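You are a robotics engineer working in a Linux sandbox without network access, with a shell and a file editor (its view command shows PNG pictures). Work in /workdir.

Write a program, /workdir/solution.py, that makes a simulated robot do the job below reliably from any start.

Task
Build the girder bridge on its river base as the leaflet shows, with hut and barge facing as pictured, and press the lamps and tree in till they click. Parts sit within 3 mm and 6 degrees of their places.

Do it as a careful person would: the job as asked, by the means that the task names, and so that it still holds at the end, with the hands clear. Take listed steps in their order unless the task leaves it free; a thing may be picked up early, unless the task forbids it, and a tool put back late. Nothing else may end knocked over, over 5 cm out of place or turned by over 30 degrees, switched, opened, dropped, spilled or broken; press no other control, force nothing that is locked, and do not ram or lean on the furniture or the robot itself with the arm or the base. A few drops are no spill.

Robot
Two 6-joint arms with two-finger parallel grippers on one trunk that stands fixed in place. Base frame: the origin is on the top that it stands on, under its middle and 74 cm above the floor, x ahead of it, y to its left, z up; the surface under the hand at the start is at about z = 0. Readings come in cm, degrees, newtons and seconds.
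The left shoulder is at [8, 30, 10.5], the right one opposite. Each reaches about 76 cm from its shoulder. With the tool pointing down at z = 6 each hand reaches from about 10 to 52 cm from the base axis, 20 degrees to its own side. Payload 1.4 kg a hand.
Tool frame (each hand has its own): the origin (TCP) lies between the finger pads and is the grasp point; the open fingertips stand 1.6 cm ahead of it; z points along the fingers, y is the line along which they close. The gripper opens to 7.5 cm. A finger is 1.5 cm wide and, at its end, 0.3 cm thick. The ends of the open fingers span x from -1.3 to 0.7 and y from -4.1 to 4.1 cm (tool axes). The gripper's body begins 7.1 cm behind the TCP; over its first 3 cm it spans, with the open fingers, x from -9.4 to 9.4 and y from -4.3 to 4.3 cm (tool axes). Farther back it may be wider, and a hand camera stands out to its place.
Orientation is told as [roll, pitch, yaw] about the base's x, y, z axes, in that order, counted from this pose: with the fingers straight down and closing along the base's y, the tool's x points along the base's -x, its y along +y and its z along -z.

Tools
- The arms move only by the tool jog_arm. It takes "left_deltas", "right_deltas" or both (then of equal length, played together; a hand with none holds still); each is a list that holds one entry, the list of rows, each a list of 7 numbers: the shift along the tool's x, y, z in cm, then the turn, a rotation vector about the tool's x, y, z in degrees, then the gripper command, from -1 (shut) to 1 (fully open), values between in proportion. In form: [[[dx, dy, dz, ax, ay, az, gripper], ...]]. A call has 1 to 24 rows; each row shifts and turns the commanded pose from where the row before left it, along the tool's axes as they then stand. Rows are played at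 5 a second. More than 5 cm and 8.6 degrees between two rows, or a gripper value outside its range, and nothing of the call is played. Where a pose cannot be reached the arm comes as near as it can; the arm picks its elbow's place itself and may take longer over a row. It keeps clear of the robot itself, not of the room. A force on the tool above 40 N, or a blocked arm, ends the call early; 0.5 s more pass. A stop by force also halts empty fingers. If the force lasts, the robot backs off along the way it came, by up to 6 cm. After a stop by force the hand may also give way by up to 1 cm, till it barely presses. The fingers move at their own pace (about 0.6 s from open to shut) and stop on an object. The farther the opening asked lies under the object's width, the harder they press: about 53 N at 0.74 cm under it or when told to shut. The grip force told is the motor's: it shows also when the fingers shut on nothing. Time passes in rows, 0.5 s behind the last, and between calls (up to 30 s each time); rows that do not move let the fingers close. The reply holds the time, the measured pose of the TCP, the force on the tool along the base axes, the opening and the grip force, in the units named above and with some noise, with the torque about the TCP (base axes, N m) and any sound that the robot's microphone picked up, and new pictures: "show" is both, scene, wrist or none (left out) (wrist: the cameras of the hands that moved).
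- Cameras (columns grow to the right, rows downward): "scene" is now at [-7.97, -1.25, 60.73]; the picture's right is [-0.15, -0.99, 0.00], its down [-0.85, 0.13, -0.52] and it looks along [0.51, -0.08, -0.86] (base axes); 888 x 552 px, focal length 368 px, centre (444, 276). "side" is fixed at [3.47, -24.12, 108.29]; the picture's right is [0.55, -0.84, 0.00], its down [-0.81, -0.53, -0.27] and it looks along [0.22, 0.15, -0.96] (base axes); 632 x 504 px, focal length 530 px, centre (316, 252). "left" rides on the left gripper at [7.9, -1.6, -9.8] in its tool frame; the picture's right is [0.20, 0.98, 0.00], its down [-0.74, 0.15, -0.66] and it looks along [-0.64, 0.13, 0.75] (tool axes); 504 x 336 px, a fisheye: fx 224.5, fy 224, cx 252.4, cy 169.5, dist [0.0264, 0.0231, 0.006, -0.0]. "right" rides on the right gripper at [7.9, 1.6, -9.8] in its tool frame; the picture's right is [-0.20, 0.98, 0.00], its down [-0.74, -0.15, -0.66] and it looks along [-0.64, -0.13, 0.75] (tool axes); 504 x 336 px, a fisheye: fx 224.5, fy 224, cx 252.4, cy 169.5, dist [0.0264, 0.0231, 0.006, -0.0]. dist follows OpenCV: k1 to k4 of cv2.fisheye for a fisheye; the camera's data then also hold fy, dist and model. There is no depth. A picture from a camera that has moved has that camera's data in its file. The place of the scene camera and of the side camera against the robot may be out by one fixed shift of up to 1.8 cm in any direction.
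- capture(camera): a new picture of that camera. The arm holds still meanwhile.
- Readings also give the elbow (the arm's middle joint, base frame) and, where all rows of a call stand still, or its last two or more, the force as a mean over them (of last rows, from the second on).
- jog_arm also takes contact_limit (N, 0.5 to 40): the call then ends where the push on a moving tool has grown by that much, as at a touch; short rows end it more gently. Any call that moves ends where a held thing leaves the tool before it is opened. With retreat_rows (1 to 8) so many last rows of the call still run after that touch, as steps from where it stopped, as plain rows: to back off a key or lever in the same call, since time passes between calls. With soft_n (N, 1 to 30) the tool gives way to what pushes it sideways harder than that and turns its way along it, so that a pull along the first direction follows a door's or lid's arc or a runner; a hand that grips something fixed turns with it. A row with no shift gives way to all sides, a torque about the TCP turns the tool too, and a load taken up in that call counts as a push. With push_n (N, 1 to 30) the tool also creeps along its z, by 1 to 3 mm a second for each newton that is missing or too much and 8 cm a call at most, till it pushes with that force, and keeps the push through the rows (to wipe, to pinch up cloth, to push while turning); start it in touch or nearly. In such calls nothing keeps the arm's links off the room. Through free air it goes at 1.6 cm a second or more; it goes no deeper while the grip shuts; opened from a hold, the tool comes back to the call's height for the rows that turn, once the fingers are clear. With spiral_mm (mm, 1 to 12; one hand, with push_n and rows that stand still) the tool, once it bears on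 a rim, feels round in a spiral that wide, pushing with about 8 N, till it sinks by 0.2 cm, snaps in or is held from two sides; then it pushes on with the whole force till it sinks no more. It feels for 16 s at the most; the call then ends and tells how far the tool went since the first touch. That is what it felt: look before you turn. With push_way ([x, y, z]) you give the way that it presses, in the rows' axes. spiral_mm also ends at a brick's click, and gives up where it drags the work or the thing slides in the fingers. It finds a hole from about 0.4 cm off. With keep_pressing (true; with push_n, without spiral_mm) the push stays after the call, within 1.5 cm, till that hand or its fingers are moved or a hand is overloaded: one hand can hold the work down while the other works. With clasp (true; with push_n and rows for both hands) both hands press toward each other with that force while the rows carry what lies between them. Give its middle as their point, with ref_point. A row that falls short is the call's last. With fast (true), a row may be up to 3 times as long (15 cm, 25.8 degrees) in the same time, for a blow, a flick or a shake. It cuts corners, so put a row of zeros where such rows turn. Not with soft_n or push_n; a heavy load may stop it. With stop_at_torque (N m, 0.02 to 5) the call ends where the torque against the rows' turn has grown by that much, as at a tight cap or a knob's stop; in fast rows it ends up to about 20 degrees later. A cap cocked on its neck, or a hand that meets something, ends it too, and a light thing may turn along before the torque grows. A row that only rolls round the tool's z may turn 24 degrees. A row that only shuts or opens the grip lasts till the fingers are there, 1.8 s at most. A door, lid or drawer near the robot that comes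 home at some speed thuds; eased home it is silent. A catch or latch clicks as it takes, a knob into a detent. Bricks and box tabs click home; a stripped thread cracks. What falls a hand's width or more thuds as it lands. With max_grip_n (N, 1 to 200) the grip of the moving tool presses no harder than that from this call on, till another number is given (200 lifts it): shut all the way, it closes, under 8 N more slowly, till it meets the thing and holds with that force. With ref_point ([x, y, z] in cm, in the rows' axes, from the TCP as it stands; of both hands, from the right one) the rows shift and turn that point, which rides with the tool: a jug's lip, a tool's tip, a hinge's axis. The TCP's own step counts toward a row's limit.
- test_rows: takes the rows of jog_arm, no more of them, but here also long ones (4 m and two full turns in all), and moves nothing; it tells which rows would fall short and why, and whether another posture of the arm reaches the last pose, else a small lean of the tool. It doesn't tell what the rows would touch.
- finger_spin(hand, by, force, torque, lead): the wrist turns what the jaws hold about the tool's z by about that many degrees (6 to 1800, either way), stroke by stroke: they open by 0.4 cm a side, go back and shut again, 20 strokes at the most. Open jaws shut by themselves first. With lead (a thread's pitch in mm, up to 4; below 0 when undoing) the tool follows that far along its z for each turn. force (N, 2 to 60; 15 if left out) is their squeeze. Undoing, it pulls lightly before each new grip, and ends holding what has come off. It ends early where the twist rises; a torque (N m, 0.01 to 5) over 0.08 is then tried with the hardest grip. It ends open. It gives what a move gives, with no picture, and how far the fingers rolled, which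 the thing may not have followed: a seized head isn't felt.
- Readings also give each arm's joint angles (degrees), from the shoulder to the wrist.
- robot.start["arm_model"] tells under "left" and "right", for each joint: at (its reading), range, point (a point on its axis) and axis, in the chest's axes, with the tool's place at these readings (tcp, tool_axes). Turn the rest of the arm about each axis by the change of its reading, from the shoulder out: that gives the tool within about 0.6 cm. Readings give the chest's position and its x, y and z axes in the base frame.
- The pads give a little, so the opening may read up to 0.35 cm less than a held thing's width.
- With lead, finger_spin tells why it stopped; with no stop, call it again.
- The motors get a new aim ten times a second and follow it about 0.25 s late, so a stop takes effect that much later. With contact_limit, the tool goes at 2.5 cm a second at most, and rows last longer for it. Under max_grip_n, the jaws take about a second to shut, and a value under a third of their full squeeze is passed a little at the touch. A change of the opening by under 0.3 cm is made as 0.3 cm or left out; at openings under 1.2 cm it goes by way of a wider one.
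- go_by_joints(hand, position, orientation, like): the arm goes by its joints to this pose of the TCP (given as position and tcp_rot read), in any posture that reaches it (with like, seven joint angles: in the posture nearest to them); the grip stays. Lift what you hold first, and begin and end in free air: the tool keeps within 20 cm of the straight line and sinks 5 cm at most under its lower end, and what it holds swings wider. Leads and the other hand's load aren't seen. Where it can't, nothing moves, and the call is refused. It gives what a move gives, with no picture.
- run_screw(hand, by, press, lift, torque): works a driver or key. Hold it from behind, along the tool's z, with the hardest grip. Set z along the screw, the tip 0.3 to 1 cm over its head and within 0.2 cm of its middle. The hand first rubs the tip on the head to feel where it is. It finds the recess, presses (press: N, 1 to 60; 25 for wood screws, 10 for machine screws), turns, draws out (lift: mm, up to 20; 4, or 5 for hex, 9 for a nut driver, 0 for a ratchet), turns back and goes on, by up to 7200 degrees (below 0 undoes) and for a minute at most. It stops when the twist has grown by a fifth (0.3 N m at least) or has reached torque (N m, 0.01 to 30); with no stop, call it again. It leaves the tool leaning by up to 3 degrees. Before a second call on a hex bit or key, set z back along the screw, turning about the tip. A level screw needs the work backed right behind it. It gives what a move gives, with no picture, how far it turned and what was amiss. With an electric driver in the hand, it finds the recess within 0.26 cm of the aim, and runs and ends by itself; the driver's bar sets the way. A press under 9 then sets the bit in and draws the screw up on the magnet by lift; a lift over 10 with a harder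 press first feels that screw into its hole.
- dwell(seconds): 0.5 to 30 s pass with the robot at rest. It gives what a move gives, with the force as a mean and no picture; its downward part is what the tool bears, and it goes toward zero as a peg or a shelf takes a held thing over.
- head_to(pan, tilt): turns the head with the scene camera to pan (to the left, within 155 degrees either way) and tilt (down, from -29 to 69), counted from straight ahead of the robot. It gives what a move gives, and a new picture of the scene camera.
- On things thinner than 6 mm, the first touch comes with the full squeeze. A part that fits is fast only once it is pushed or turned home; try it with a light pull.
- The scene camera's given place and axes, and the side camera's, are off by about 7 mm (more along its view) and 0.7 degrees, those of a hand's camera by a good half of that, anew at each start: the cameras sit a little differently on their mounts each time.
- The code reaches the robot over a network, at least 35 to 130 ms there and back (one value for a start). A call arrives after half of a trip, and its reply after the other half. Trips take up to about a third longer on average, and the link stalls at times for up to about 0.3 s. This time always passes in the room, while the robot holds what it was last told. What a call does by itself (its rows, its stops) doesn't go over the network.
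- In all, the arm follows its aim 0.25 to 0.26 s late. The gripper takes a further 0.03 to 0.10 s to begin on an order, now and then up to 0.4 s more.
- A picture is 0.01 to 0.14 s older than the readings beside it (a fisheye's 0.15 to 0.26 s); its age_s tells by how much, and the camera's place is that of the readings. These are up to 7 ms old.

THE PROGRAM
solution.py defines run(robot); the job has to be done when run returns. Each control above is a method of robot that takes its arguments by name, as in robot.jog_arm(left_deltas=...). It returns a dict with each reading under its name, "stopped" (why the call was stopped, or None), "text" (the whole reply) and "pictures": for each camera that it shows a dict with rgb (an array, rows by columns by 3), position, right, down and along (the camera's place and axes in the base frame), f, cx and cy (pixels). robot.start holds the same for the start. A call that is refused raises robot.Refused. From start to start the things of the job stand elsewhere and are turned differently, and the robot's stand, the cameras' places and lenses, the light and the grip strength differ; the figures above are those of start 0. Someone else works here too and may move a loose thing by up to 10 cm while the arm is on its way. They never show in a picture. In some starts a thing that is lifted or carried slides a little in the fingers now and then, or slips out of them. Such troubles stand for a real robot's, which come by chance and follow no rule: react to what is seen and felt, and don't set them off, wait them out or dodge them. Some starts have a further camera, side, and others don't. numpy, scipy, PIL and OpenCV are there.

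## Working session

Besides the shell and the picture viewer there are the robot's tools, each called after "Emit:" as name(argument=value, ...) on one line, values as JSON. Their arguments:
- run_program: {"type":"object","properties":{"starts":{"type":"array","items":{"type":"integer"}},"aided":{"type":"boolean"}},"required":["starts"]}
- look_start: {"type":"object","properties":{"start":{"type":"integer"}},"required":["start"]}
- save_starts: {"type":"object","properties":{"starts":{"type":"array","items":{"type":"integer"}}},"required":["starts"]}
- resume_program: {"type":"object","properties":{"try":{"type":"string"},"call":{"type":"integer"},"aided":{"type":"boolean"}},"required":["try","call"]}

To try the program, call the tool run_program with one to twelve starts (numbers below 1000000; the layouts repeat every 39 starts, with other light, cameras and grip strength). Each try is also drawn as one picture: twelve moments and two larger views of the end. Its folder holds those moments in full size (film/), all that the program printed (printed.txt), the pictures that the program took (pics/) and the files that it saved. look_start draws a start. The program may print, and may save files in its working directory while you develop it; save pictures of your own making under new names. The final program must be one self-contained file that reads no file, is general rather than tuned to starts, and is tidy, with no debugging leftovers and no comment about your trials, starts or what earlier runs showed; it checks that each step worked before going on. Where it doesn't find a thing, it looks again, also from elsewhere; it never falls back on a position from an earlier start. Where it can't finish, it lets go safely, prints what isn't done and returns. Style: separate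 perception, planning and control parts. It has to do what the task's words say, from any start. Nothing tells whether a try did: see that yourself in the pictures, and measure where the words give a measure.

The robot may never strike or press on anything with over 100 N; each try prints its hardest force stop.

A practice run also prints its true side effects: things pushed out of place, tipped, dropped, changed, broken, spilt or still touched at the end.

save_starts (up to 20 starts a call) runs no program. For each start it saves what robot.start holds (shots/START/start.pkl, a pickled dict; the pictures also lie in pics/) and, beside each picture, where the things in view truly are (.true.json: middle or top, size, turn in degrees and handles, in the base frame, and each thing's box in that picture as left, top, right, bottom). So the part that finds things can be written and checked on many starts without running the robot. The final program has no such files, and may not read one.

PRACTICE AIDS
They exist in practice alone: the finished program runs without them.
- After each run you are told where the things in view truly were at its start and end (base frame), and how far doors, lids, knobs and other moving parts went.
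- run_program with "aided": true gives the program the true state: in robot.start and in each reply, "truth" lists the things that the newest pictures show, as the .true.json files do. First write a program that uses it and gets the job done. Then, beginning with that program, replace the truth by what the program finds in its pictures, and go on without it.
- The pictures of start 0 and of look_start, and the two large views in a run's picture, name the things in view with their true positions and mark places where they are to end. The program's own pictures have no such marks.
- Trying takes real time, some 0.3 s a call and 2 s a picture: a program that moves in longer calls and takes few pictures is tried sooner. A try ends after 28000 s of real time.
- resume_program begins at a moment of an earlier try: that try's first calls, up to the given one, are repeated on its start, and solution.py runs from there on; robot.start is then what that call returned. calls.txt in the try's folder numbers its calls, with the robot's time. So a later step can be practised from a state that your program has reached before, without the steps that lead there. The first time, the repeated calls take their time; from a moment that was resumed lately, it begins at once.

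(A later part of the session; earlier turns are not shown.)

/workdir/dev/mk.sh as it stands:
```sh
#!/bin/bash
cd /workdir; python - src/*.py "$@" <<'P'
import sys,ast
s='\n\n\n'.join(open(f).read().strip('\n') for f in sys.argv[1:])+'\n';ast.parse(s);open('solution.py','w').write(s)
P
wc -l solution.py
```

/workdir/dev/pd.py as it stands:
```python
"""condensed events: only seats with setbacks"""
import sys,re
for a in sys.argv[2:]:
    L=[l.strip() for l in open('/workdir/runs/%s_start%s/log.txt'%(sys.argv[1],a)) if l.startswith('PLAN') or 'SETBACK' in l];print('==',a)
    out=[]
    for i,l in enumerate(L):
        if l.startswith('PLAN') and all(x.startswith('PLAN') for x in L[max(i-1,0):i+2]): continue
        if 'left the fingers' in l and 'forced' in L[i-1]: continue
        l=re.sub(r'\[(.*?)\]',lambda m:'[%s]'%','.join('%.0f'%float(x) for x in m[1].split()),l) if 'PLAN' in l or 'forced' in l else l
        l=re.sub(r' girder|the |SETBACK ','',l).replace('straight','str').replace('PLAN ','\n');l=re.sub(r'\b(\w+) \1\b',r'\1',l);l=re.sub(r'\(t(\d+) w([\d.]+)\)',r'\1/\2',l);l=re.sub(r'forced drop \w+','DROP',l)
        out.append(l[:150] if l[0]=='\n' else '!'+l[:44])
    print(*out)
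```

```bash
cd /workdir; diff -ru src_bak018 src | head -300
```

```text
diff -ru src_bak018/b_kit.py src/b_kit.py
--- src_bak018/b_kit.py	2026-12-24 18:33:42.645528995 +0000
+++ src/b_kit.py	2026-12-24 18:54:02.598749995 +0000
@@ -145,9 +145,11 @@
                 break
         return shift(z=rises.min()) @ tipped @ shift(*-middle) @ pose
 
-    def reversed(self, pose):
-        """The pose with back and front exchanged."""
-        return pose @ shift(*2 * self.shape.centre[:2]) @ turn(2, math.pi)
+    def look_alikes(self, pose):
+        """The pose with back and front exchanged and, for a part that is upside down, with top and bottom."""
+        reverse = pose @ shift(*2 * self.shape.centre[:2]) @ turn(2, math.pi)
+        righted = pose @ shift(z=2 * self.mass_centre[2]) @ turn(0, math.pi)
+        return (reverse, righted) if pose[2, 2] < -0.8 else (reverse,)
 
     def nearest_twin(self, pose, other):
         """Of the poses that look the same as the first, the one that is turned most like the other."""
diff -ru src_bak018/e_track.py src/e_track.py
--- src_bak018/e_track.py	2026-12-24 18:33:42.645600832 +0000
+++ src/e_track.py	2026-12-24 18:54:02.597375790 +0000
@@ -135,7 +135,8 @@
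         part.pose = fit(0.005, 0.005, 0, 0.05, 0.4, 1).pose
         arm.hold = inverse(arm.tool) @ part.pose
         return True
-    best = fit(0.1, 0.04, 0, 2, 1, 1, arm.tool @ arm.hold)
+    unchanged = fit_part(part.kind, arm.tool @ arm.hold, doubt_of(0.005, 0.1), view, bodies)
+    best = max(unchanged, fit(0.1, 0.04, 0, 2, 1, 1, unchanged.pose), key=lambda option: option.quality)
     for margin, *freedom in ((0.05, 0.12, 0.05, 0.4, 3, 1, 2), (0.08, 0.4, 0.3, 0, 9, 1, 2),
                              (0.12, 1.0, 1.0, 0, 22, 1, 5), (0.12, 0.4, 0.3, 0, 12, 10, 4)):
         if best.quality < part.clarity - margin:
diff -ru src_bak018/f_find.py src/f_find.py
--- src_bak018/f_find.py	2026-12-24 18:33:42.645790174 +0000
+++ src/f_find.py	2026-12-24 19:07:14.020542020 +0000
@@ -161,6 +161,14 @@
     return np.interp(door / (planks + 1), (0.5, 0.85), (1, 0.7) if eye[1] < 0 else (0.7, 1))
 
 
+def plausible(bodies, kind, pose):
+    """Whether a part may rest so. What seems to have toppled on or behind an arm's foot is the edge of that foot."""
+    centre = apply(pose, kind.mass_centre)
+    from_feet = [apply(inverse(place), centre) for shape, place in bodies if shape is ARM_FOOT]
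+    over_table = np.all(((TABLE.low < centre) & (centre < TABLE.high))[:2])
+    return over_table and (pose[2, 2] > 0.8 or all(x > 2.5 or abs(y) > 10 for x, y, _ in from_feet))
+
+
 class Sighting:
     """A guess at a resting part, fitted to a picture. trust is how true it looks, score how much it explains."""
 
@@ -169,9 +177,8 @@
         fit = fit_part(kind, guess, doubt * freedom ** 2, patch.view, patch.bodies, most=160)
         amount, likeness = max(patch.likeness(look, fit.pose) for look in kind.looks)
         self.kind, self.pose, self.quality = kind, fit.pose, fit.quality
-        place = apply(fit.pose, kind.mass_centre)[:2]
-        on_table = np.all((TABLE.low[:2] < place) & (place < TABLE.high[:2]))
-        self.trust = fit.quality ** 0.65 * max(likeness, 0) ** 0.35 * min(fit.support / 16, 1) * on_table
+        self.trust = fit.quality ** 0.65 * max(likeness, 0) ** 0.35 * min(fit.support / 16, 1)
+        self.trust *= plausible(patch.bodies, kind, fit.pose)
         usualness = 1 if guess[2, 2] > 0.8 else 0.92 if guess[2, 2] > -0.8 else 0.8
         self.score = amount * self.trust * fit.support ** 0.2 * usualness
         if kind is HUT:
@@ -231,15 +238,19 @@
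     kinds = world.missing()
     phantoms = [other for other in world.doubtful()
                 if other.clarity < 0.4 or distance(other.centre[:2], part.centre[:2]) < 3]
-    patches = [Patch.around(world, seen, part.centre, phantoms) for seen in part.views]
+    patches = [Patch.around(world, seen, part.centre, phantoms if seen is view else [*phantoms, *world.arms])
+               for seen in part.views]
     guesses = [(kind, slot) for kind in kinds for slot in slots_for(kind)
                if distance(slot[:2, 3], part.centre[:2]) < 3.5 and world.vacant(slot, [part])]
     guesses += [(part.kind, part.pose)] * (part.kind in kinds)
     sightings = identify(patches[-1], kinds) + [Sighting(patches[-1], *guess) for guess in guesses]
+    taken = [other.centre for other in world.parts if other.sure]
+    sightings = [sighting for sighting in sightings
+                 if all(distance(apply(sighting.pose, sighting.kind.shape.centre), centre) > 1 for centre in taken)]
     if not sightings:
         return 0.0, 1.0
     first = max(sightings, key=lambda sighting: sighting.score)
-    sightings.append(Sighting(patches[-1], first.kind, first.kind.reversed(first.pose)))
+    sightings += [Sighting(patches[-1], first.kind, pose) for pose in first.kind.look_alikes(first.pose)]
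     rivals = []
     for sighting in sorted(sightings, key=lambda sighting: -sighting.score):
         if not any(sighting.agrees_with(rival[0]) for rival in rivals):
diff -ru src_bak018/h_rig.py src/h_rig.py
--- src_bak018/h_rig.py	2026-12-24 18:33:42.645759500 +0000
+++ src/h_rig.py	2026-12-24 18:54:02.598534535 +0000
@@ -81,12 +81,17 @@
         return self.play(arm, within_reach(arm, joints), still, **options)
 
     def reach(self, arm, *tools, tolerance):
-        """Slides, and then makes up for what the soft joints have left of the way."""
+        """Slides, and makes up for what the soft joints have left of the way, unless a fingertip touches down."""
         for way in (tools, tools[-1:], tools[-1:]):
-            if distance(arm.tool[:3, 3], tools[-1][:3, 3]) > tolerance:
-                stopped = self.slide(arm, *way, pace=0.8)
-                if stopped or np.linalg.norm(self.force(arm)) > 14:
-                    raise Setback(stopped or "the hand has met something")
+            if distance(arm.tool[:3, 3], tools[-1][:3, 3]) < tolerance:
+                return
+            if stopped := self.slide(arm, *way, pace=0.8):
+                raise Setback(stopped)
+            if np.linalg.norm(self.force(arm)) > 14:
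+                self.ease(arm)
+                if distance(arm.tool[:3, 3], tools[-1][:3, 3]) > 0.4:
+                    raise Setback("the hand has met something")
+                return
 
     def lift(self, arm, tool):
         if self.slide(arm, shift(z=1) @ arm.tool, tool, pace=0.5, contact_limit=15):
diff -ru src_bak018/j_hand.py src/j_hand.py
--- src_bak018/j_hand.py	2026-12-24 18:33:42.645834332 +0000
+++ src/j_hand.py	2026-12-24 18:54:02.598074499 +0000
@@ -70,13 +70,13 @@
 
     def push_in(self, aside):
         """Lowers a loosely fitting part until it is home or the push grows. Tells whether it has gone in."""
-        for share, depth, low_enough in ((1, 0.1, 0.12), (0, 0.12, 0.28), (0, 0.25, 0.28)):
+        for share, depth, near, low in ((1, 0.1, 0.25, 0.12), (0, 0.12, 0.4, 0.28), (0, 0.25, 0.4, 0.28)):
             self.rig.slide(self.arm, self.tool_at(share * aside, -depth), pace=0.25)
             push = self.rig.force(self.arm)[2]
             beside, lowest, highest = self.measure()
             if lowest > 0.5 or push > 14:
                 break
-            if beside < 0.25 and highest < (0.45 if push > 7 else low_enough):
+            if (beside < near and highest < low) or (push > 7 and beside < 0.25 and highest < 0.45):
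                 return True
         return False
 
```

```bash
cd /workdir; dev/mk.sh; cd dev; cat par.sh; time ./par.sh mock.py 3 35 2>&1 | tail -30
```

```text
2758 solution.py
#!/bin/bash
# par.sh script args... : runs each arg separately, two at a time
s=$1; shift; printf '%s\n' "$@" | xargs -P2 -n1 python $s
The bridge is built.
1050.9999999999993 121.729265096 [('left lamp', 0.6), ('right lamp', 0.5), ('tree', 0.6)]
The bridge is built.
1108.2 131.06908622 [('left lamp', 0.5), ('right lamp', 0.5), ('tree', 0.4)]
real	2m12.284s
user	4m10.143s
sys	0m2.778s
```

```bash
cd /workdir; cat dev/xlog.py; dev/mk.sh dev/xlog.py; cp -r src src_bak020
```

```text
# ---- development logging
import pickle,time,traceback
np.set_printoptions(precision=2,suppress=True,linewidth=200,legacy='1.25')
CAP=[30,2400];LOG=open('log.txt','w');SHOTS=[];PK=open('log.pkl','wb');STATE=dict(n=0,quiet=0,e=None)
def log(*a,**k): print(*a,file=LOG,flush=True,**k)
def tw(M): return untwist(M)/[.1,.1,.1,DEG,DEG,DEG]
def wrap(owner,name):
    def deco(f):
        g=globals();old=g[name] if owner is None else getattr(owner,name)
        new=lambda *a,**k:f(old,*a,**k)
        if owner is None: g[name]=new
        else: setattr(owner,name,new)
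    return deco
def flush():
    if STATE['e']: pickle.dump(STATE['e'],PK);PK.flush();STATE['e']=None
def begin(w,pic,arm):
    flush();p=dict(pic);p['rgb']=cv2.imencode('.png',np.asarray(pic['rgb'],np.uint8))[1].tobytes();STATE['e']=e=dict(pic=p,fits=[],hand=arm and arm.hand)
    log('    picture',STATE['n'],e['hand'],'cpu %.0f'%time.process_time());STATE['n']+=1;return e
def snap(w):
    return dict(stand=w.stand,head=w.head,wary=w.wary,parts=[(p.kind.name,p.pose,p.sure,p.slack,p.seat and p.seat.name) for p in w.parts],
      arms=[dict(told_mount=a.told_mount,joints=a.joints,gap=a.gap,hold=a.hold,firm_hold=a.firm_hold,errors=a.errors,covariance=a.covariance,load=w.parts.index(a.load) if a.load in w.parts else None) for a in w.arms])
def finish(e,w,v):
    if v: e.update(pose=v.pose,kit=v.kit,doubt=v.doubt)
    e['world']=snap(w);return v
@wrap(None,'wrist_view')
def _(old,w,arm,pic,*a,**k): e=begin(w,pic,arm);return finish(e,w,old(w,arm,pic,*a,**k))
@wrap(None,'scene_view')
def _(old,w,pic): e=begin(w,pic,None);return finish(e,w,old(w,pic))
@wrap(Fit,'__init__')
def _(old,self,shape,guess,*a,**k):
    old(self,shape,guess,*a,**k)
    if STATE['quiet']: return
    n=next((x.name for x in KINDS if x.shape is shape),'land' if shape is LANDMARKS else 'group')
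    log('      fit',n,'q%.2f n%d/%.2f'%(self.quality,self.support,self.lit_quality),tw(inverse(guess)@self.pose));STATE['e']['fits'].append((n,self.pose,self.quality))
def quietly(f,*a,**k):
    STATE['quiet']+=1
    try: return f(*a,**k)
    finally: STATE['quiet']-=1
def pd(p): return '%s %s t%.0f'%(p.kind.name,p.centre.round(1),math.acos(np.clip(p.pose[2,2],-1,1))/DEG)
@wrap(None,'discover')
def _(old,w,*a):
    n=len(w.parts);quietly(old,w,*a)
    for p in w.parts[n:]: log('  FOUND',pd(p),'q%.2f'%p.clarity)
@wrap(None,'appraise')
def _(old,w,p,v):
    k=p.kind.name;r=quietly(old,w,p,v);log('  APPRAISE',len(p.views),k[:3],'->',pd(p),'trust %.2f lead %.2f'%r);return r
@wrap(None,'audit')
def _(old,w,v):
    b={p:p.clarity for p in w.loose()};quietly(old,w,v)
    for p in b:
        if not p.sure: log('  AUDIT',pd(p),'%.2f -> %.2f'%(b[p],p.clarity))
@wrap(Rig,'play')
def _(old,self,arm,joints=(),still=0,**o):
    try: r=old(self,arm,joints,still,**o);return r
    finally:
        extra=[l for l in self.reply['text'].split('\n') if l and not l.startswith(('time_s','left_','right_','chest','head','stops so far')) and 'joints allow' not in l]
        log('   %.1f'%self.reply['time_s'],arm.hand[0],len(joints),*[k for k in o],'miss',(arm.tool-arm.links(joints[-1])[5])[:3,3]*10 if len(joints) else '','F',self.force(arm).round(),'gap',arm.gap,*(['NOTE']+extra if extra else []))
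@wrap(Setback,'__init__')
def _(old,self,*a): old(self,*a);log('  SETBACK',*a);STATE['sb']=STATE.get('sb',0)+1
@wrap(Builder,'next_seat')
def _(old,self):
    if STATE.get('sb',0)>CAP[0] or self.rig.reply['time_s']>CAP[1]: log('  SETBACK cap');return None
    return old(self)
def dump(w):
    flush();pickle.dump(snap(w),open('end.pkl','wb'));log('cpu',time.process_time())
@wrap(None,'misfit')
def _(old,k,P,T): r=old(k,P,T);log('  misfit',np.array(r)*10,(P-T)[:3,3]*10,tw(inverse(T)@k.nearest_twin(P,T))[3:]);return r
@wrap(None,'is_seated')
def _(old,w,p,s,v): r=old(w,p,s,v);log('  SEATED' if r else '  UNSEATED',s.name);return r
@wrap(Builder,'execute')
def _(old,self,T,seat=None):
    if not T: return old(self,T,seat)
    log('PLAN',seat and seat.name,pd(T.part),'%.1f'%T.cost,*['%s%s(t%.0f w%.1f)'%(s.arm.hand[0],'*'*s.in_air,math.degrees(math.acos(-s.tool[2,2]*.999999)),s.width) if s else 'held' for s in T.chain],'t=%.0f'%self.rig.reply['time_s']);return old(self,T,seat)
@wrap(Builder,'__init__')
def _(old,self,r): old(self,r);STATE['b']=self
_print=print
def print(*a,**k):
    if 'file' in k or not ':' in str(a[0]) or str(a[0]).startswith(('Not','Stop')): _print(*a,**k)
@wrap(None,'run')
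def _(old,robot):
    try: old(robot)
    except Exception: t=[l for l in traceback.format_exc().split('\n') if l.strip(' ~^')];log(*t,sep='\n');print('EXC',*t[-3:],sep='\n')
    dump(STATE['b'].world)
@wrap(None,'refit_witnessed')
def _(old,w,arm,v,off):
    b=arm.load.pose;old(w,arm,v,off);u=v.eye-arm.load.centre;log('  WITNESS r%.0f'%np.linalg.norm(u),(apply(arm.load.pose,arm.load.kind.shape.centre)-apply(b,arm.load.kind.shape.centre))*10,tw(inverse(b)@arm.load.pose)[3:])
2846 solution.py
```

Emit:
run_program(starts=[273,275,278,279,286,287,290,291,292,296,303,308])

```text
start 273: the program ran to its end; ended at 2563 s after 791 calls; force stops 0; side effects: none; picture: runs/020_start273/film.png
truly, at the start (base frame, cm): stone abutment middle [47.6, -32.6, 5.3], turned 50.0 degrees; pier footing middle [34.0, -34.6, 2.2], turned -43.0 degrees; brick pier middle [51.4, -43.9, 3.8], turned 148.0 degrees; stone abutment middle [17.7, -46.6, 4.8], turned 140.0 degrees; pier footing middle [30.4, -42.9, 2.2], turned -171.0 degrees; brick pier middle [9.3, -21.1, 3.3], turned -78.0 degrees; track deck middle [11.9, 10.5, 0.7], turned 97.0 degrees; straight girder middle [25.7, 30.2, 2.5], turned -90.0 degrees; straight girder middle [37.1, 30.2, 2.5], turned -90.0 degrees; track deck middle [27.1, -3.7, 1.6], turned -109.0 degrees; bowed girder middle [29.5, 30.2, 3.1], turned -90.0 degrees; bowed girder middle [40.9, 30.2, 3.1], turned -90.0 degrees; track deck middle [19.8, -23.1, 1.4], turned -178.0 degrees; straight girder middle [33.3, 30.2, 2.5], turned -90.0 degrees; straight girder middle [44.7, 30.2, 2.5], turned -90.0 degrees; lineside hut middle [57.8, 32.2, 2.1], turned -62.0 degrees
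truly, at the end (base frame, cm): stone abutment middle [44.8, -22.3, 6.3], turned 90.0 degrees; pier footing middle [44.8, -10.5, 3.2], turned 90.0 degrees; brick pier middle [44.7, 0.5, 6.6], turned 89.0 degrees; stone abutment middle [44.8, 12.3, 6.3], turned -90.0 degrees; pier footing middle [44.8, 0.5, 3.2], turned -90.0 degrees; brick pier middle [9.4, -20.9, 3.3], turned -76.0 degrees; track deck middle [11.9, 10.5, 0.7], turned 97.0 degrees; straight girder middle [25.7, 30.2, 2.5], turned -90.0 degrees; straight girder middle [37.1, 30.2, 2.5], turned -90.0 degrees; track deck middle [27.1, -3.7, 1.6], turned -109.0 degrees; bowed girder middle [29.5, 30.2, 3.1], turned -90.0 degrees; bowed girder middle [40.9, 30.2, 3.1], turned -90.0 degrees; track deck middle [19.8, -23.1, 1.4], turned -178.0 degrees; straight girder middle [33.3, 30.2, 2.5], turned -90.0 degrees; straight girder middle [44.7, 30.2, 2.5], turned -90.0 degrees; lineside hut middle [57.8, 32.2, 2.1], turned -62.0 degrees
Not done: right pier, left deck, middle deck, right deck, rear left straight girder, front left straight girder, rear right straight girder, front right straight girder, rear middle bowed girder, front middle bowed girder, barge, hut, left lamp, right lamp, tree

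start 275: the program ran to its end; ended at 1419 s after 732 calls; force stops 0; side effects: none; picture: runs/020_start275/film.png
truly, at the start (base frame, cm): stone abutment middle [41.5, 9.1, 5.3], turned 20.0 degrees; pier footing middle [22.4, -11.5, 1.3], turned 57.0 degrees; brick pier middle [15.1, 10.1, 2.9], turned 176.0 degrees; stone abutment middle [42.2, -10.5, 4.8], turned -168.0 degrees; pier footing middle [25.0, 8.0, 2.2], turned -13.0 degrees; brick pier middle [19.0, -2.2, 3.4], turned 79.0 degrees; track deck middle [5.3, 55.9, 0.7], turned 115.0 degrees; straight girder middle [25.7, 70.2, 2.5], turned -90.0 degrees; straight girder middle [37.1, 70.2, 2.5], turned -90.0 degrees; track deck middle [18.4, 50.2, 1.3], turned 165.0 degrees; bowed girder middle [29.5, 70.2, 3.1], turned -90.0 degrees; bowed girder middle [40.9, 70.2, 3.1], turned -90.0 degrees; track deck middle [23.9, 19.3, 1.6], turned 26.0 degrees; straight girder middle [33.3, 70.2, 2.5], turned -90.0 degrees; straight girder middle [44.7, 70.2, 2.5], turned -90.0 degrees; lineside hut middle [15.2, 41.0, 2.1], turned 140.0 degrees
truly, at the end (base frame, cm): stone abutment middle [44.8, 17.7, 6.3], turned 90.0 degrees; pier footing middle [44.8, 29.5, 3.2], turned 90.0 degrees; brick pier middle [44.8, 40.6, 6.6], turned -90.0 degrees; stone abutment middle [44.8, 52.3, 6.3], turned -90.0 degrees; pier footing middle [44.8, 40.6, 3.2], turned 90.0 degrees; brick pier middle [44.8, 29.5, 6.6], turned 90.0 degrees; track deck middle [44.8, 35.0, 9.3], turned -91.0 degrees; straight girder middle [47.1, 46.0, 10.4], turned 90.0 degrees; straight girder middle [47.1, 24.1, 10.4], turned 91.0 degrees; track deck middle [44.8, 46.0, 9.3], turned 90.0 degrees;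 bowed girder middle [47.2, 35.0, 11.0], turned -90.0 degrees; bowed girder middle [42.4, 35.1, 11.0], turned -90.0 degrees; track deck middle [44.8, 24.0, 9.3], turned 90.0 degrees; straight girder middle [42.4, 46.0, 10.4], turned -90.0 degrees; straight girder middle [42.5, 24.0, 10.4], turned 91.0 degrees; lineside hut middle [37.6, 51.6, 4.0], turned -90.0 degrees
The bridge is built.

start 278: the program ran to its end; ended at 1526 s after 762 calls; force stops 0; side effects: none; picture: runs/020_start278/film.png
truly, at the start (base frame, cm): stone abutment middle [51.4, -1.5, 5.3], turned -81.0 degrees; pier footing middle [36.5, -0.1, 2.2], turned 64.0 degrees; brick pier middle [17.4, -19.4, 1.2], turned -10.0 degrees; stone abutment middle [33.5, -11.5, 5.3], turned -122.0 degrees; pier footing middle [44.6, -20.4, 1.3], turned 47.0 degrees; brick pier middle [48.0, -10.5, 3.8], turned -111.0 degrees; track deck middle [7.1, 51.2, 0.7], turned 99.0 degrees; straight girder middle [25.7, 60.2, 2.5], turned -90.0 degrees; straight girder middle [37.1, 60.2, 2.5], turned -90.0 degrees; track deck middle [24.9, 40.6, 1.6], turned 33.0 degrees; bowed girder middle [29.5, 60.2, 3.1], turned -90.0 degrees; bowed girder middle [40.9, 60.2, 3.1], turned -90.0 degrees; track deck middle [21.7, -5.0, 1.6], turned 168.0 degrees; straight girder middle [33.3, 60.2, 2.5], turned -90.0 degrees; straight girder middle [44.7, 60.2, 2.5], turned -90.0 degrees; lineside hut middle [27.9, 28.3, 3.0], turned 103.0 degrees
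truly, at the end (base frame, cm): stone abutment middle [44.9, 7.8, 6.3], turned 90.0 degrees; pier footing middle [44.9, 30.6, 3.2], turned 90.0 degrees; brick pier middle [44.8, 19.5, 6.6], turned -90.0 degrees; stone abutment middle [44.9, 42.4, 6.3], turned -90.0 degrees; pier footing middle [44.9, 19.5, 3.2], turned -90.0 degrees; brick pier middle [44.9, 30.6, 6.6], turned -90.0 degrees; track deck middle [44.9, 14.0, 9.3], turned 90.0 degrees; straight girder middle [47.2, 35.9, 10.4], turned 89.0 degrees; straight girder middle [47.2, 14.1, 10.4], turned -90.0 degrees; track deck middle [44.9, 25.0, 9.3], turned 90.0 degrees; bowed girder middle [47.2, 24.9, 11.0], turned 89.0 degrees; bowed girder middle [42.5, 25.0, 11.0], turned 89.0 degrees; track deck middle [44.9, 36.0, 9.3], turned -91.0 degrees; straight girder middle [42.5, 36.0, 10.4], turned 89.0 degrees; straight girder middle [42.5, 14.0, 10.4], turned 90.0 degrees; lineside hut middle [37.6, 41.5, 4.0], turned -90.0 degrees
The bridge is built.

start 279: the program ran to its end; ended at 1389 s after 720 calls; force stops 0; side effects: none; picture: runs/020_start279/film.png
truly, at the start (base frame, cm): stone abutment middle [56.4, -42.4, 4.4], turned 9.0 degrees; pier footing middle [28.3, -12.8, 2.2], turned 93.0 degrees; brick pier middle [51.3, -34.2, 3.8], turned -40.0 degrees; stone abutment middle [31.4, -45.6, 4.7], turned 128.0 degrees; pier footing middle [21.3, -31.6, 2.2], turned -85.0 degrees; brick pier middle [43.8, -32.1, 3.8], turned 124.0 degrees; track deck middle [24.0, 12.8, 1.6], turned 110.0 degrees; straight girder middle [25.7, 35.2, 2.5], turned -90.0 degrees; straight girder middle [37.1, 35.2, 2.5], turned -90.0 degrees; track deck middle [26.7, 0.0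, 1.6], turned -90.0 degrees; bowed girder middle [29.5, 35.2, 3.1], turned -90.0 degrees; bowed girder middle [40.9, 35.2, 3.1], turned -90.0 degrees; track deck middle [23.7, -19.9, 1.6], turned 173.0 degrees; straight girder middle [33.3, 35.2, 2.5], turned -90.0 degrees; straight girder middle [44.7, 35.2, 2.5], turned -90.0 degrees; lineside hut middle [17.4, 27.0, 1.3], turned -67.0 degrees
truly, at the end (base frame, cm): stone abutment middle [45.0, -17.3, 6.3], turned 90.0 degrees; pier footing middle [44.9, 5.5, 3.2], turned 90.0 degrees; brick pier middle [45.0, -5.5, 6.6], turned -90.0 degrees; stone abutment middle [44.9, 17.3, 6.3], turned -90.0 degrees; pier footing middle [45.0, -5.5, 3.2], turned 90.0 degrees; brick pier middle [44.9, 5.4, 6.6], turned 90.0 degrees; track deck middle [45.0, -11.1, 9.3], turned 89.0 degrees; straight girder middle [42.6, 11.0, 10.4], turned -91.0 degrees; straight girder middle [47.3, -11.1, 10.4], turned 89.0 degrees; track deck middle [44.9, 11.0, 9.3], turned 90.0 degrees; bowed girder middle [47.3, 0.1, 11.0], turned 90.0 degrees; bowed girder middle [42.6, 0.0, 11.0], turned 90.0 degrees; track deck middle [44.9, 0.0, 9.3], turned -90.0 degrees; straight girder middle [47.2, 11.0, 10.4], turned -91.0 degrees; straight girder middle [42.6, -11.1, 10.4], turned -91.0 degrees; lineside hut middle [37.6, 16.4, 4.0], turned -90.0 degrees
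The bridge is built.

start 286: the program ran to its end; ended at 1342 s after 698 calls; force stops 0; side effects: none; picture: runs/020_start286/film.png
truly, at the start (base frame, cm): stone abutment middle [27.1, 14.2, 5.3], turned -81.0 degrees; pier footing middle [53.4, -26.1, 1.9], turned -47.0 degrees; brick pier middle [9.6, -9.4, 2.9], turned 49.0 degrees; stone abutment middle [55.3, -12.7, 4.8], turned 76.0 degrees; pier footing middle [31.0, -28.6, 1.9], turned 0.0 degrees; brick pier middle [34.9, -15.2, 3.8], turned -165.0 degrees; track deck middle [12.6, 43.3, 0.7], turned -70.0 degrees; straight girder middle [25.7, 50.2, 2.5], turned -90.0 degrees; straight girder middle [37.1, 50.2, 2.5], turned -90.0 degrees; track deck middle [25.8, 3.1, 1.6], turned 118.0 degrees; bowed girder middle [29.5, 50.2, 3.1], turned -90.0 degrees; bowed girder middle [40.9, 50.2, 3.1], turned -90.0 degrees; track deck middle [20.7, -8.8, 1.5], turned -169.0 degrees; straight girder middle [33.3, 50.2, 2.5], turned -90.0 degrees; straight girder middle [44.7, 50.2, 2.5], turned -90.0 degrees; lineside hut middle [29.9, 36.7, 3.0], turned -17.0 degrees
truly, at the end (base frame, cm): stone abutment middle [44.9, 32.3, 6.3], turned -90.0 degrees; pier footing middle [44.8, 9.5, 3.2], turned -90.0 degrees; brick pier middle [44.8, 20.5, 6.6], turned -90.0 degrees; stone abutment middle [44.9, -2.3, 6.3], turned 90.0 degrees; pier footing middle [44.8, 20.5, 3.2], turned -90.0 degrees; brick pier middle [44.9, 9.5, 6.6], turned -90.0 degrees; track deck middle [44.9, 4.0, 9.3], turned -90.0 degrees; straight girder middle [47.1, 26.0, 10.4], turned -90.0 degrees; straight girder middle [42.4, 26.0, 10.4], turned -90.0 degrees; track deck middle [44.8, 15.0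, 9.3], turned -89.0 degrees; bowed girder middle [47.2, 15.1, 11.0], turned -89.0 degrees; bowed girder middle [42.5, 15.0, 11.0], turned -89.0 degrees; track deck middle [44.8, 26.0, 9.3], turned -90.0 degrees; straight girder middle [47.2, 4.0, 10.4], turned -90.0 degrees; straight girder middle [42.6, 4.0, 10.4], turned 90.0 degrees; lineside hut middle [37.6, 31.5, 4.0], turned -90.0 degrees
The bridge is built.

start 287: the program ran to its end; ended at 1413 s after 709 calls; force stops 0; side effects: none; picture: runs/020_start287/film.png
truly, at the start (base frame, cm): stone abutment middle [26.5, -43.5, 5.3], turned 72.0 degrees; pier footing middle [18.2, -50.6, 1.3], turned 23.0 degrees; brick pier middle [35.2, -61.4, 2.9], turned 133.0 degrees; stone abutment middle [39.2, -52.0, 5.3], turned 112.0 degrees; pier footing middle [53.3, -56.6, 1.9], turned 53.0 degrees; brick pier middle [14.2, -34.7, 2.9], turned -62.0 degrees; track deck middle [13.4, -3.1, 0.7], turned -24.0 degrees; straight girder middle [25.7, 20.2, 2.5], turned -90.0 degrees; straight girder middle [37.1, 20.2, 2.5], turned -90.0 degrees; track deck middle [27.3, -13.1, 1.6], turned -117.0 degrees; bowed girder middle [29.5, 20.2, 3.1], turned -90.0 degrees; bowed girder middle [40.9, 20.2, 3.1], turned -90.0 degrees; track deck middle [23.0, -32.3, 1.6], turned 99.0 degrees; straight girder middle [33.3, 20.2, 2.5], turned -90.0 degrees; straight girder middle [44.7, 20.2, 2.5], turned -90.0 degrees; lineside hut middle [28.6, 4.8, 3.0], turned 147.0 degrees
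truly, at the end (base frame, cm): stone abutment middle [44.9, -32.2, 6.3], turned 90.0 degrees; pier footing middle [44.9, -9.4, 3.2], turned 90.0 degrees; brick pier middle [44.9, -9.4, 6.6], turned 90.0 degrees; stone abutment middle [44.9, 2.4, 6.3], turned -90.0 degrees; pier footing middle [44.8, -20.4, 3.2], turned 90.0 degrees; brick pier middle [44.9, -20.4, 6.6], turned -90.0 degrees; track deck middle [44.8, -14.8, 9.3], turned -90.0 degrees; straight girder middle [42.6, -4.0, 10.4], turned -90.0 degrees; straight girder middle [47.2, -25.9, 10.4], turned -90.0 degrees; track deck middle [44.9, -25.9, 9.3], turned 90.0 degrees; bowed girder middle [47.1, -14.8, 11.0], turned -90.0 degrees; bowed girder middle [42.4, -14.8, 11.0], turned -90.0 degrees; track deck middle [44.9, -3.9, 9.3], turned 90.0 degrees; straight girder middle [47.3, -3.9, 10.4], turned -90.0 degrees; straight girder middle [42.5, -25.9, 10.4], turned -90.0 degrees; lineside hut middle [37.5, 1.5, 4.0], turned -90.0 degrees
The bridge is built.

start 290: the program ran to its end; ended at 1415 s after 707 calls; force stops 0; side effects: none; picture: runs/020_start290/film.png
truly, at the start (base frame, cm): stone abutment middle [31.7, -9.8, 5.3], turned -73.0 degrees; pier footing middle [24.8, -5.1, 2.2], turned 171.0 degrees; brick pier middle [41.1, 2.4, 3.8], turned 39.0 degrees; stone abutment middle [12.0, -11.2, 4.7], turned 122.0 degrees; pier footing middle [53.4, 3.6, 1.3], turned 47.0 degrees; brick pier middle [40.4, -8.3, 3.8], turned 31.0 degrees; track deck middle [5.5, 48.4, 0.7], turned 69.0 degrees; straight girder middle [20.7, 65.2, 2.5], turned -90.0 degrees; straight girder middle [32.1, 65.2, 2.5], turned -90.0 degrees; track deck middle [21.7, 30.0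, 1.6], turned -90.0 degrees; bowed girder middle [24.5, 65.2, 3.1], turned -90.0 degrees; bowed girder middle [35.9, 65.2, 3.1], turned -90.0 degrees; track deck middle [18.3, 12.8, 1.6], turned 42.0 degrees; straight girder middle [28.3, 65.2, 2.5], turned -90.0 degrees; straight girder middle [39.7, 65.2, 2.5], turned -90.0 degrees; lineside hut middle [44.7, 55.6, 3.0], turned -90.0 degrees
truly, at the end (base frame, cm): stone abutment middle [39.8, 12.7, 6.3], turned 90.0 degrees; pier footing middle [39.8, 35.5, 3.2], turned -89.0 degrees; brick pier middle [39.8, 35.5, 6.6], turned 90.0 degrees; stone abutment middle [39.9, 47.3, 6.3], turned -90.0 degrees; pier footing middle [39.9, 24.5, 3.2], turned 90.0 degrees; brick pier middle [39.8, 24.5, 6.6], turned 90.0 degrees; track deck middle [39.9, 41.0, 9.3], turned 90.0 degrees; straight girder middle [37.5, 41.1, 10.4], turned 90.0 degrees; straight girder middle [42.2, 19.0, 10.4], turned -90.0 degrees; track deck middle [39.8, 29.9, 9.3], turned -90.0 degrees; bowed girder middle [42.2, 30.0, 11.0], turned 90.0 degrees; bowed girder middle [37.5, 30.0, 11.0], turned -90.0 degrees; track deck middle [39.8, 19.0, 9.3], turned 90.0 degrees; straight girder middle [42.2, 41.0, 10.4], turned 90.0 degrees; straight girder middle [37.5, 19.0, 10.4], turned 90.0 degrees; lineside hut middle [32.6, 46.6, 4.0], turned -90.0 degrees
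The bridge is built.

start 291: the program ran to its end; ended at 1529 s after 789 calls; force stops 0; side effects: none; picture: runs/020_start291/film.png
truly, at the start (base frame, cm): stone abutment middle [50.7, -40.4, 5.3], turned -101.0 degrees; pier footing middle [28.1, -49.6, 2.2], turned 16.0 degrees; brick pier middle [12.6, -43.8, 1.2], turned 155.0 degrees; stone abutment middle [34.4, -41.2, 5.3], turned -176.0 degrees; pier footing middle [29.5, -27.9, 2.2], turned -153.0 degrees; brick pier middle [15.8, -55.2, 2.9], turned -43.0 degrees; track deck middle [10.0, -3.6, 0.7], turned 79.0 degrees; straight girder middle [25.7, 20.2, 2.5], turned -90.0 degrees; straight girder middle [37.1, 20.2, 2.5], turned -90.0 degrees; track deck middle [27.4, -19.7, 1.6], turned -178.0 degrees; bowed girder middle [29.5, 20.2, 3.1], turned -90.0 degrees; bowed girder middle [40.9, 20.2, 3.1], turned -90.0 degrees; track deck middle [22.3, -30.3, 1.6], turned 85.0 degrees; straight girder middle [33.3, 20.2, 2.5], turned -90.0 degrees; straight girder middle [44.7, 20.2, 2.5], turned -90.0 degrees; lineside hut middle [29.0, -0.4, 3.0], turned -17.0 degrees
truly, at the end (base frame, cm): stone abutment middle [44.8, 2.3, 6.3], turned -90.0 degrees; pier footing middle [44.9, -20.5, 3.2], turned 89.0 degrees; brick pier middle [44.8, -20.5, 6.6], turned 90.0 degrees; stone abutment middle [44.8, -32.3, 6.3], turned 90.0 degrees; pier footing middle [44.9, -9.5, 3.2], turned -90.0 degrees; brick pier middle [44.8, -9.5, 6.6], turned 90.0 degrees; track deck middle [44.9, -26.0, 9.3], turned -90.0 degrees; straight girder middle [47.3, -3.9, 10.4], turned -90.0 degrees; straight girder middle [42.5, -4.0, 10.4], turned -90.0 degrees; track deck middle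 [44.9, -4.0, 9.3], turned 90.0 degrees; bowed girder middle [47.1, -14.9, 11.0], turned -90.0 degrees; bowed girder middle [42.5, -15.0, 11.0], turned -89.0 degrees; track deck middle [44.8, -15.0, 9.3], turned -90.0 degrees; straight girder middle [47.2, -26.0, 10.4], turned -90.0 degrees; straight girder middle [42.5, -26.0, 10.4], turned -90.0 degrees; lineside hut middle [37.5, 1.6, 4.0], turned -90.0 degrees
The bridge is built.

start 292: the program ran to its end; ended at 1362 s after 717 calls; force stops 0; side effects: none; picture: runs/020_start292/film.png
truly, at the start (base frame, cm): stone abutment middle [26.1, -5.7, 4.4], turned -149.0 degrees; pier footing middle [45.1, -3.1, 2.0], turned 151.0 degrees; brick pier middle [16.9, -5.5, 2.9], turned 134.0 degrees; stone abutment middle [28.5, 13.0, 5.3], turned 146.0 degrees; pier footing middle [27.3, 3.8, 2.2], turned -7.0 degrees; brick pier middle [35.4, -6.2, 2.9], turned 75.0 degrees; track deck middle [3.3, 52.3, 0.7], turned 81.0 degrees; straight girder middle [20.7, 75.2, 2.5], turned -90.0 degrees; straight girder middle [32.1, 75.2, 2.5], turned -90.0 degrees; track deck middle [9.6, 10.4, 0.7], turned 110.0 degrees; bowed girder middle [24.5, 75.2, 3.1], turned -90.0 degrees; bowed girder middle [35.9, 75.2, 3.1], turned -90.0 degrees; track deck middle [41.4, 12.3, 1.6], turned 155.0 degrees; straight girder middle [28.3, 75.2, 2.5], turned -90.0 degrees; straight girder middle [39.7, 75.2, 2.5], turned -90.0 degrees; lineside hut middle [25.6, 85.9, 2.1], turned -104.0 degrees
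truly, at the end (base frame, cm): stone abutment middle [39.8, 57.3, 6.3], turned -90.0 degrees; pier footing middle [39.8, 34.5, 3.2], turned -89.0 degrees; brick pier middle [39.8, 45.6, 6.6], turned -90.0 degrees; stone abutment middle [39.8, 22.7, 6.3], turned 89.0 degrees; pier footing middle [39.9, 45.6, 3.2], turned 90.0 degrees; brick pier middle [39.9, 34.6, 6.6], turned 91.0 degrees; track deck middle [39.9, 29.1, 9.3], turned -90.0 degrees; straight girder middle [42.2, 51.1, 10.4], turned -90.0 degrees; straight girder middle [42.2, 29.0, 10.4], turned 90.0 degrees; track deck middle [39.8, 51.1, 9.3], turned 90.0 degrees; bowed girder middle [42.2, 40.2, 11.0], turned -90.0 degrees; bowed girder middle [37.5, 40.1, 11.0], turned -90.0 degrees; track deck middle [39.8, 40.1, 9.3], turned 90.0 degrees; straight girder middle [37.5, 51.1, 10.4], turned -90.0 degrees; straight girder middle [37.6, 29.1, 10.4], turned -90.0 degrees; lineside hut middle [32.5, 56.6, 4.0], turned -90.0 degrees
The bridge is built.

start 296: the program ran to its end; ended at 1614 s after 796 calls; force stops 2, the hardest at 52 N; side effects: none; picture: runs/020_start296/film.png
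truly, at the start (base frame, cm): stone abutment middle [55.8, -0.4, 4.4], turned -58.0 degrees; pier footing middle [42.4, -0.2, 2.2], turned 49.0 degrees; brick pier middle [27.4, -19.3, 2.9], turned -151.0 degrees; stone abutment middle [44.3, -23.9, 2.9], turned 60.0 degrees; pier footing middle [24.5, -9.2, 2.2], turned 16.0 degrees; brick pier middle [9.6, 8.8, 2.9], turned 133.0 degrees; track deck middle [16.2, 54.7, 1.1], turned 130.0 degrees; straight girder middle [25.7, 60.2, 2.5], turned -90.0 degrees; straight girder middle [37.1, 60.2, 2.5], turned -90.0 degrees; track deck middle [26.7, 25.0, 1.6], turned -90.0 degrees; bowed girder middle [29.5, 60.2, 3.1], turned -90.0 degrees; bowed girder middle [40.9, 60.2, 3.1], turned -90.0 degrees; track deck middle [23.3, 9.2, 1.6], turned 126.0 degrees; straight girder middle [33.3, 60.2, 2.5], turned -90.0 degrees; straight girder middle [44.7, 60.2, 2.5], turned -90.0 degrees; lineside hut middle [54.6, 62.2, 1.3], turned -55.0 degrees
truly, at the end (base frame, cm): stone abutment middle [44.8, 42.3, 6.3], turned -89.0 degrees; pier footing middle [44.8, 19.6, 3.2], turned 90.0 degrees; brick pier middle [44.8, 19.6, 6.6], turned -91.0 degrees; stone abutment middle [44.9, 7.8, 6.3], turned 90.0 degrees; pier footing middle [44.9, 30.5, 3.2], turned -90.0 degrees; brick pier middle [44.9, 30.5, 6.6], turned -90.0 degrees; track deck middle [44.8, 36.0, 9.3], turned 90.0 degrees; straight girder middle [47.2, 36.0, 10.4], turned 90.0 degrees; straight girder middle [47.1, 14.0, 10.4], turned 91.0 degrees; track deck middle [44.9, 25.0, 9.3], turned -90.0 degrees; bowed girder middle [47.2, 25.1, 11.0], turned 90.0 degrees; bowed girder middle [42.5, 25.1, 11.0], turned 90.0 degrees; track deck middle [44.8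, 14.0, 9.3], turned -89.0 degrees; straight girder middle [42.5, 36.0, 10.4], turned 90.0 degrees; straight girder middle [42.5, 14.1, 10.4], turned 91.0 degrees; lineside hut middle [37.5, 41.5, 4.0], turned -91.0 degrees
The bridge is built.

start 303: the program ran to its end; ended at 1821 s after 945 calls; force stops 0; side effects: none; picture: runs/020_start303/film.png
truly, at the start (base frame, cm): stone abutment middle [45.7, -9.9, 5.3], turned -20.0 degrees; pier footing middle [27.0, 12.8, 2.2], turned -1.0 degrees; brick pier middle [57.6, -16.9, 2.9], turned -180.0 degrees; stone abutment middle [64.8, -3.4, 4.4], turned 174.0 degrees; pier footing middle [29.9, -18.7, 1.9], turned -176.0 degrees; brick pier middle [47.0, -22.8, 2.4], turned 179.0 degrees; track deck middle [19.4, 54.2, 1.3], turned -87.0 degrees; straight girder middle [25.7, 60.2, 2.5], turned -90.0 degrees; straight girder middle [37.1, 60.2, 2.5], turned -90.0 degrees; track deck middle [18.0, 39.7, 1.2], turned 75.0 degrees; bowed girder middle [29.5, 60.2, 3.1], turned -90.0 degrees; bowed girder middle [40.9, 60.2, 3.1], turned -90.0 degrees; track deck middle [14.9, 1.2, 0.7], turned -34.0 degrees; straight girder middle [33.3, 60.2, 2.5], turned -90.0 degrees; straight girder middle [44.7, 60.2, 2.5], turned -90.0 degrees; lineside hut middle [21.7, 63.8, 3.0], turned 37.0 degrees
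truly, at the end (base frame, cm): stone abutment middle [44.9, 42.4, 6.3], turned -90.0 degrees; pier footing middle [45.0, 30.6, 3.2], turned 91.0 degrees; brick pier middle [45.0, 30.6, 6.6], turned -89.0 degrees; stone abutment middle [45.1, 7.8, 6.3], turned 90.0 degrees; pier footing middle [45.1, 19.6, 3.2], turned -90.0 degrees; brick pier middle [45.0, 19.5, 6.6], turned -90.0 degrees; track deck middle [45.0, 14.0, 9.3], turned -90.0 degrees; straight girder middle [47.4, 14.0, 10.4], turned -90.0 degrees; straight girder middle [47.3, 36.1, 10.4], turned 90.0 degrees; track deck middle [45.0, 25.1, 9.3], turned 91.0 degrees; bowed girder middle [47.3, 25.1, 11.0], turned -89.0 degrees; bowed girder middle [42.7, 25.0, 11.0], turned 90.0 degrees; track deck middle [44.9, 36.1, 9.3], turned -90.0 degrees; straight girder middle [42.6, 36.1, 10.4], turned 90.0 degrees; straight girder middle [42.6, 14.0, 10.4], turned 90.0 degrees; lineside hut middle [37.6, 41.6, 4.0], turned -90.0 degrees
The bridge is built.

start 308: the program ran to its end; ended at 1584 s after 791 calls; force stops 0; side effects: none; picture: runs/020_start308/film.png
truly, at the start (base frame, cm): stone abutment middle [42.2, -60.5, 4.8], turned 137.0 degrees; pier footing middle [18.9, -44.3, 1.8], turned 87.0 degrees; brick pier middle [22.9, -60.7, 2.9], turned -128.0 degrees; stone abutment middle [21.4, -32.7, 5.3], turned 26.0 degrees; pier footing middle [44.5, -50.7, 2.2], turned 54.0 degrees; brick pier middle [33.2, -60.4, 1.2], turned 81.0 degrees; track deck middle [12.3, -4.9, 0.7], turned -59.0 degrees; straight girder middle [25.7, 20.2, 2.5], turned -90.0 degrees; straight girder middle [37.1, 20.2, 2.5], turned -90.0 degrees; track deck middle [27.8, -19.0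, 1.6], turned -104.0 degrees; bowed girder middle [29.5, 20.2, 3.1], turned -90.0 degrees; bowed girder middle [40.9, 20.2, 3.1], turned -90.0 degrees; track deck middle [57.0, -48.8, 0.7], turned 97.0 degrees; straight girder middle [33.3, 20.2, 2.5], turned -90.0 degrees; straight girder middle [44.7, 20.2, 2.5], turned -90.0 degrees; lineside hut middle [21.1, 24.1, 3.0], turned 74.0 degrees
truly, at the end (base frame, cm): stone abutment middle [44.8, 2.4, 6.3], turned -90.0 degrees; pier footing middle [44.9, -20.4, 3.2], turned -90.0 degrees; brick pier middle [44.9, -9.4, 6.6], turned -90.0 degrees; stone abutment middle [44.8, -32.2, 6.3], turned 90.0 degrees; pier footing middle [44.9, -9.4, 3.2], turned 90.0 degrees; brick pier middle [44.9, -20.4, 6.6], turned 90.0 degrees; track deck middle [44.9, -14.9, 9.3], turned -89.0 degrees; straight girder middle [47.2, -3.8, 10.4], turned -89.0 degrees; straight girder middle [47.3, -25.9, 10.4], turned -91.0 degrees; track deck middle [44.9, -3.8, 9.3], turned -90.0 degrees; bowed girder middle [47.2, -14.9, 11.0], turned -89.0 degrees; bowed girder middle [42.6, -14.9, 11.0], turned -89.0 degrees; track deck middle [44.9, -25.9, 9.3], turned -91.0 degrees; straight girder middle [42.6, -3.9, 10.4], turned -90.0 degrees; straight girder middle [42.6, -25.8, 10.4], turned -91.0 degrees; lineside hut middle [37.5, 1.6, 4.0], turned -90.0 degrees
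The bridge is built.
```

```bash
cd /workdir/dev; python pd.py 020 273 296 303
```

```text
== 273

left pier [9,-39,4] t1 1.5 r20/2.8 r20/2.8 t=2150 !part is not to be found !cap !cap
== 296

left pier [-32,-16,3] t0 1.3 l10/2.8 l10/2.8 t=461 !pier has slid in fingers 
left pier [-32,-16,7] t0 3.6 held l10/2.9 t=488 
right pier [-15,-44,3] t1 2.3 l19/2.8 l20/2.8 t=510 !pier has left fingers 
right pier [-15,-24,2] t84 11.2 l49/5.0 l35/5.0 t=569 
hut [12,38,1] t86 12.6 l34/3.4 l33/3.4 l32/3.7 l55/3.7 t=1291 !hut has slid in fingers 
hut [13,38,5] t104 16.2 held l*90/3.5 r*92/3.7 r20/3.7 l30/3.7 l30/3.7 t=1315 !stopped in row 6 (left hand): force on tool  
hut [-23,-19,30] t89 9.2 held r43/3.8 l30/3.7 l30/3.7 t=1366
== 303

tree [18,26,4] t0 3.0 l40/3.2 l40/3.2 t=1320 !tree does not go in 
tree [-4,-17,11] t2 2.7 held l41/3.0 t=1429 !tree does not go in 
tree [-4,-17,11] t1 5.5 held l40/3.0 t=1493 !tree does not go in 
tree [-4,-17,11] t9 6.3 held l48/3.0 t=1564 !tree is not clearly seen in hand 
tree [-4,-17,11] t2 8.1 held l50/3.0 t=1602 !tree does not go in 
tree [-4,-17,11] t7 16.1 held l49/2.9 r54/3.2 r50/3.2 t=1668
```

```bash
cd /workdir; cat src/k_build.py
```

```text
class Builder:
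    """Fills the seats in the leaflet's order, and goes on from whatever a setback has left."""

    TRIES_PER_SEAT, TIME_LIMIT = 12, 3600

    def __init__(self, robot):
        self.rig = Rig(robot)
        self.world, self.surveyor = self.rig.world, Surveyor(self.rig)
        self.handler = Handler(self.surveyor)
        self.shunned, self.tries, self.unseen = [], dict.fromkeys(SEATS, 0), 0

    def build(self):
        self.surveyor.get_bearings()
        self.fill_seats()
        if not self.held_part():
            self.surveyor.review([seat for seat in SEATS if seat.kind in (*GIRDERS, BARGE, HUT)])
            self.fill_seats()

    def fill_seats(self):
        while (seat := self.next_seat()) and self.rig.reply["time_s"] < self.TIME_LIMIT:
            self.tries[seat] += 1
            try:
                self.fill(seat)
            except Setback as setback:
                print(f"{seat.name}: {setback}")

    def next_seat(self):
        return next((seat for seat in SEATS if not self.world.seated(seat) and self.tries[seat] < self.TRIES_PER_SEAT
                     and all(self.world.seated(host) for host in seat.hosts)), None)

    def held_part(self):
        """The part that a hand still holds, if any. One that has left the fingers is put in doubt."""
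        for arm in self.world.arms:
            if arm.load:
                part, arm.load = arm.load, None
                self.rig.play(arm, still=2)
                if arm.gap > 0.12:
                    arm.load = part
                    self.unseen = 0 if refit_held(self.world, arm, self.rig.look(arm)) else self.unseen + 1
                    return part
                part.pose = part.kind.settled(part.pose)
                part.question()
        self.unseen = 0
        return None

    def fill(self, seat):
        """Brings a part to the seat, or does what has to be done first."""
        world, held = self.world, self.held_part()
        if held:
            return self.go_on_with(held, seat)
        if self.tries[seat] > 1 and not self.surveyor.review(seat.hosts):
            raise Setback("what is to carry the part has come loose")
        self.surveyor.update()
        parts = world.loose(seat.kind)
        for part in in_the_way(world, seat):
            if part not in parts:
                return self.execute(plan_setting_aside(world, part, self.shunned, [seat.pose[:3, 3]]))
            if part.kind.round and lies_at(part.kind, part.pose, seat.pose, 0.9, 14):
                return self.press_home(part, seat)
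            if lies_at(part.kind, part.pose, seat.pose, 0.6) and self.surveyor.inspect(part, seat):
                return part.settle_in(seat)
            parts = [part]
        transfer = plan_transfer(world, seat, parts, self.shunned)
        if transfer:
            return self.execute(transfer, seat)
        self.tries[seat] += 1 if parts else 3
        if not parts:
            raise Setback("the part is not to be found")
        return self.make_room(seat, parts)

    def make_room(self, seat, parts):
        """Picks up a part that lies awkwardly in any way it can, or else moves what crowds the parts or the seat."""
        for part in parts:
            if part.pose[2, 2] < 0.97 and (stance := self.fresh_grip(part)):
                return self.handler.take(part, stance)
        clearing = plan_clearing(self.world, [seat.pose[:3, 3], *(part.centre for part in parts)], parts, self.shunned)
        for part in parts:
            part.question()
        return self.execute(clearing)

    def go_on_with(self, held, seat):
        """Brings a part that is in a hand to the seat if it can, or else puts it down."""
        if self.unseen < 2:
            transfer = held.kind is seat.kind and plan_transfer(self.world, seat, [held], self.shunned)
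            if transfer:
                return self.execute(transfer, seat)
            transfer = plan_setting_aside(self.world, held, self.shunned)
            if transfer:
                return self.execute(transfer)
        return self.handler.release(self.world.holder(held))

    def execute(self, transfer, seat=None):
        if not transfer:
            raise Setback("there is no way to bring the part there")
        part, giving = transfer.part, None
        for number, stance in enumerate(transfer.chain):
            try:
                if number % 2 == 0:
                    if stance:
                        self.handler.take(part, stance, giving)
                    giving = None
                elif stance.in_air:
                    self.handler.carry(stance, 0)
                    giving = stance
                else:
                    final = seat if stance is transfer.chain[-1] else None
                    self.confirm(part, final, self.handler.put(stance, final))
            except Setback:
                self.shunned.append((stance.arm, stance.tool))
                raise

    def fresh_grip(self, part):
        """A stance for gripping a part where it is, if possible unlike the earlier ones; None if there is none."""
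        stance = plan_grip(self.world, part, self.shunned)
        self.shunned += [(stance.arm, stance.tool)] if stance else []
        return stance

    def press_home(self, part, seat):
        part.pose = seat.pose
        stance = self.fresh_grip(part)
        if not stance:
            return self.make_room(seat, [part])
        self.handler.press_home(part, stance)
        return self.confirm(part, seat, self.rig.look(stance.arm))

    def confirm(self, part, seat, view):
        """Checks that a part that has been let go rests where it should. Lamps and tree must also have clicked."""
        if seat and (self.rig.clicked if part.kind.round else self.surveyor.inspect(part, seat, view)):
            part.settle_in(seat)
        elif (seat and not slots_for(part.kind)) or not refit_resting(self.world, part, view):
            part.question()
            raise Setback(f"the {part.kind.name} does not rest where it was put")

    def withdraw(self):
        """Puts down what is still in a hand, and parks both arms."""
        for _ in range(3):
            try:
                held = self.held_part()
                if held:
                    self.handler.release(self.world.holder(held))
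                return self.rig.make_way(None)
            except Setback as setback:
                print(f"withdrawing: {setback}")


def run(robot):
    builder = Builder(robot)
    try:
        builder.build()
    except Setback as setback:
        print(f"Stopped: {setback}")
    builder.withdraw()
    undone = [seat.name for seat in SEATS if not builder.world.seated(seat)]
    print("Not done: " + ", ".join(undone) if undone else "The bridge is built.")
```

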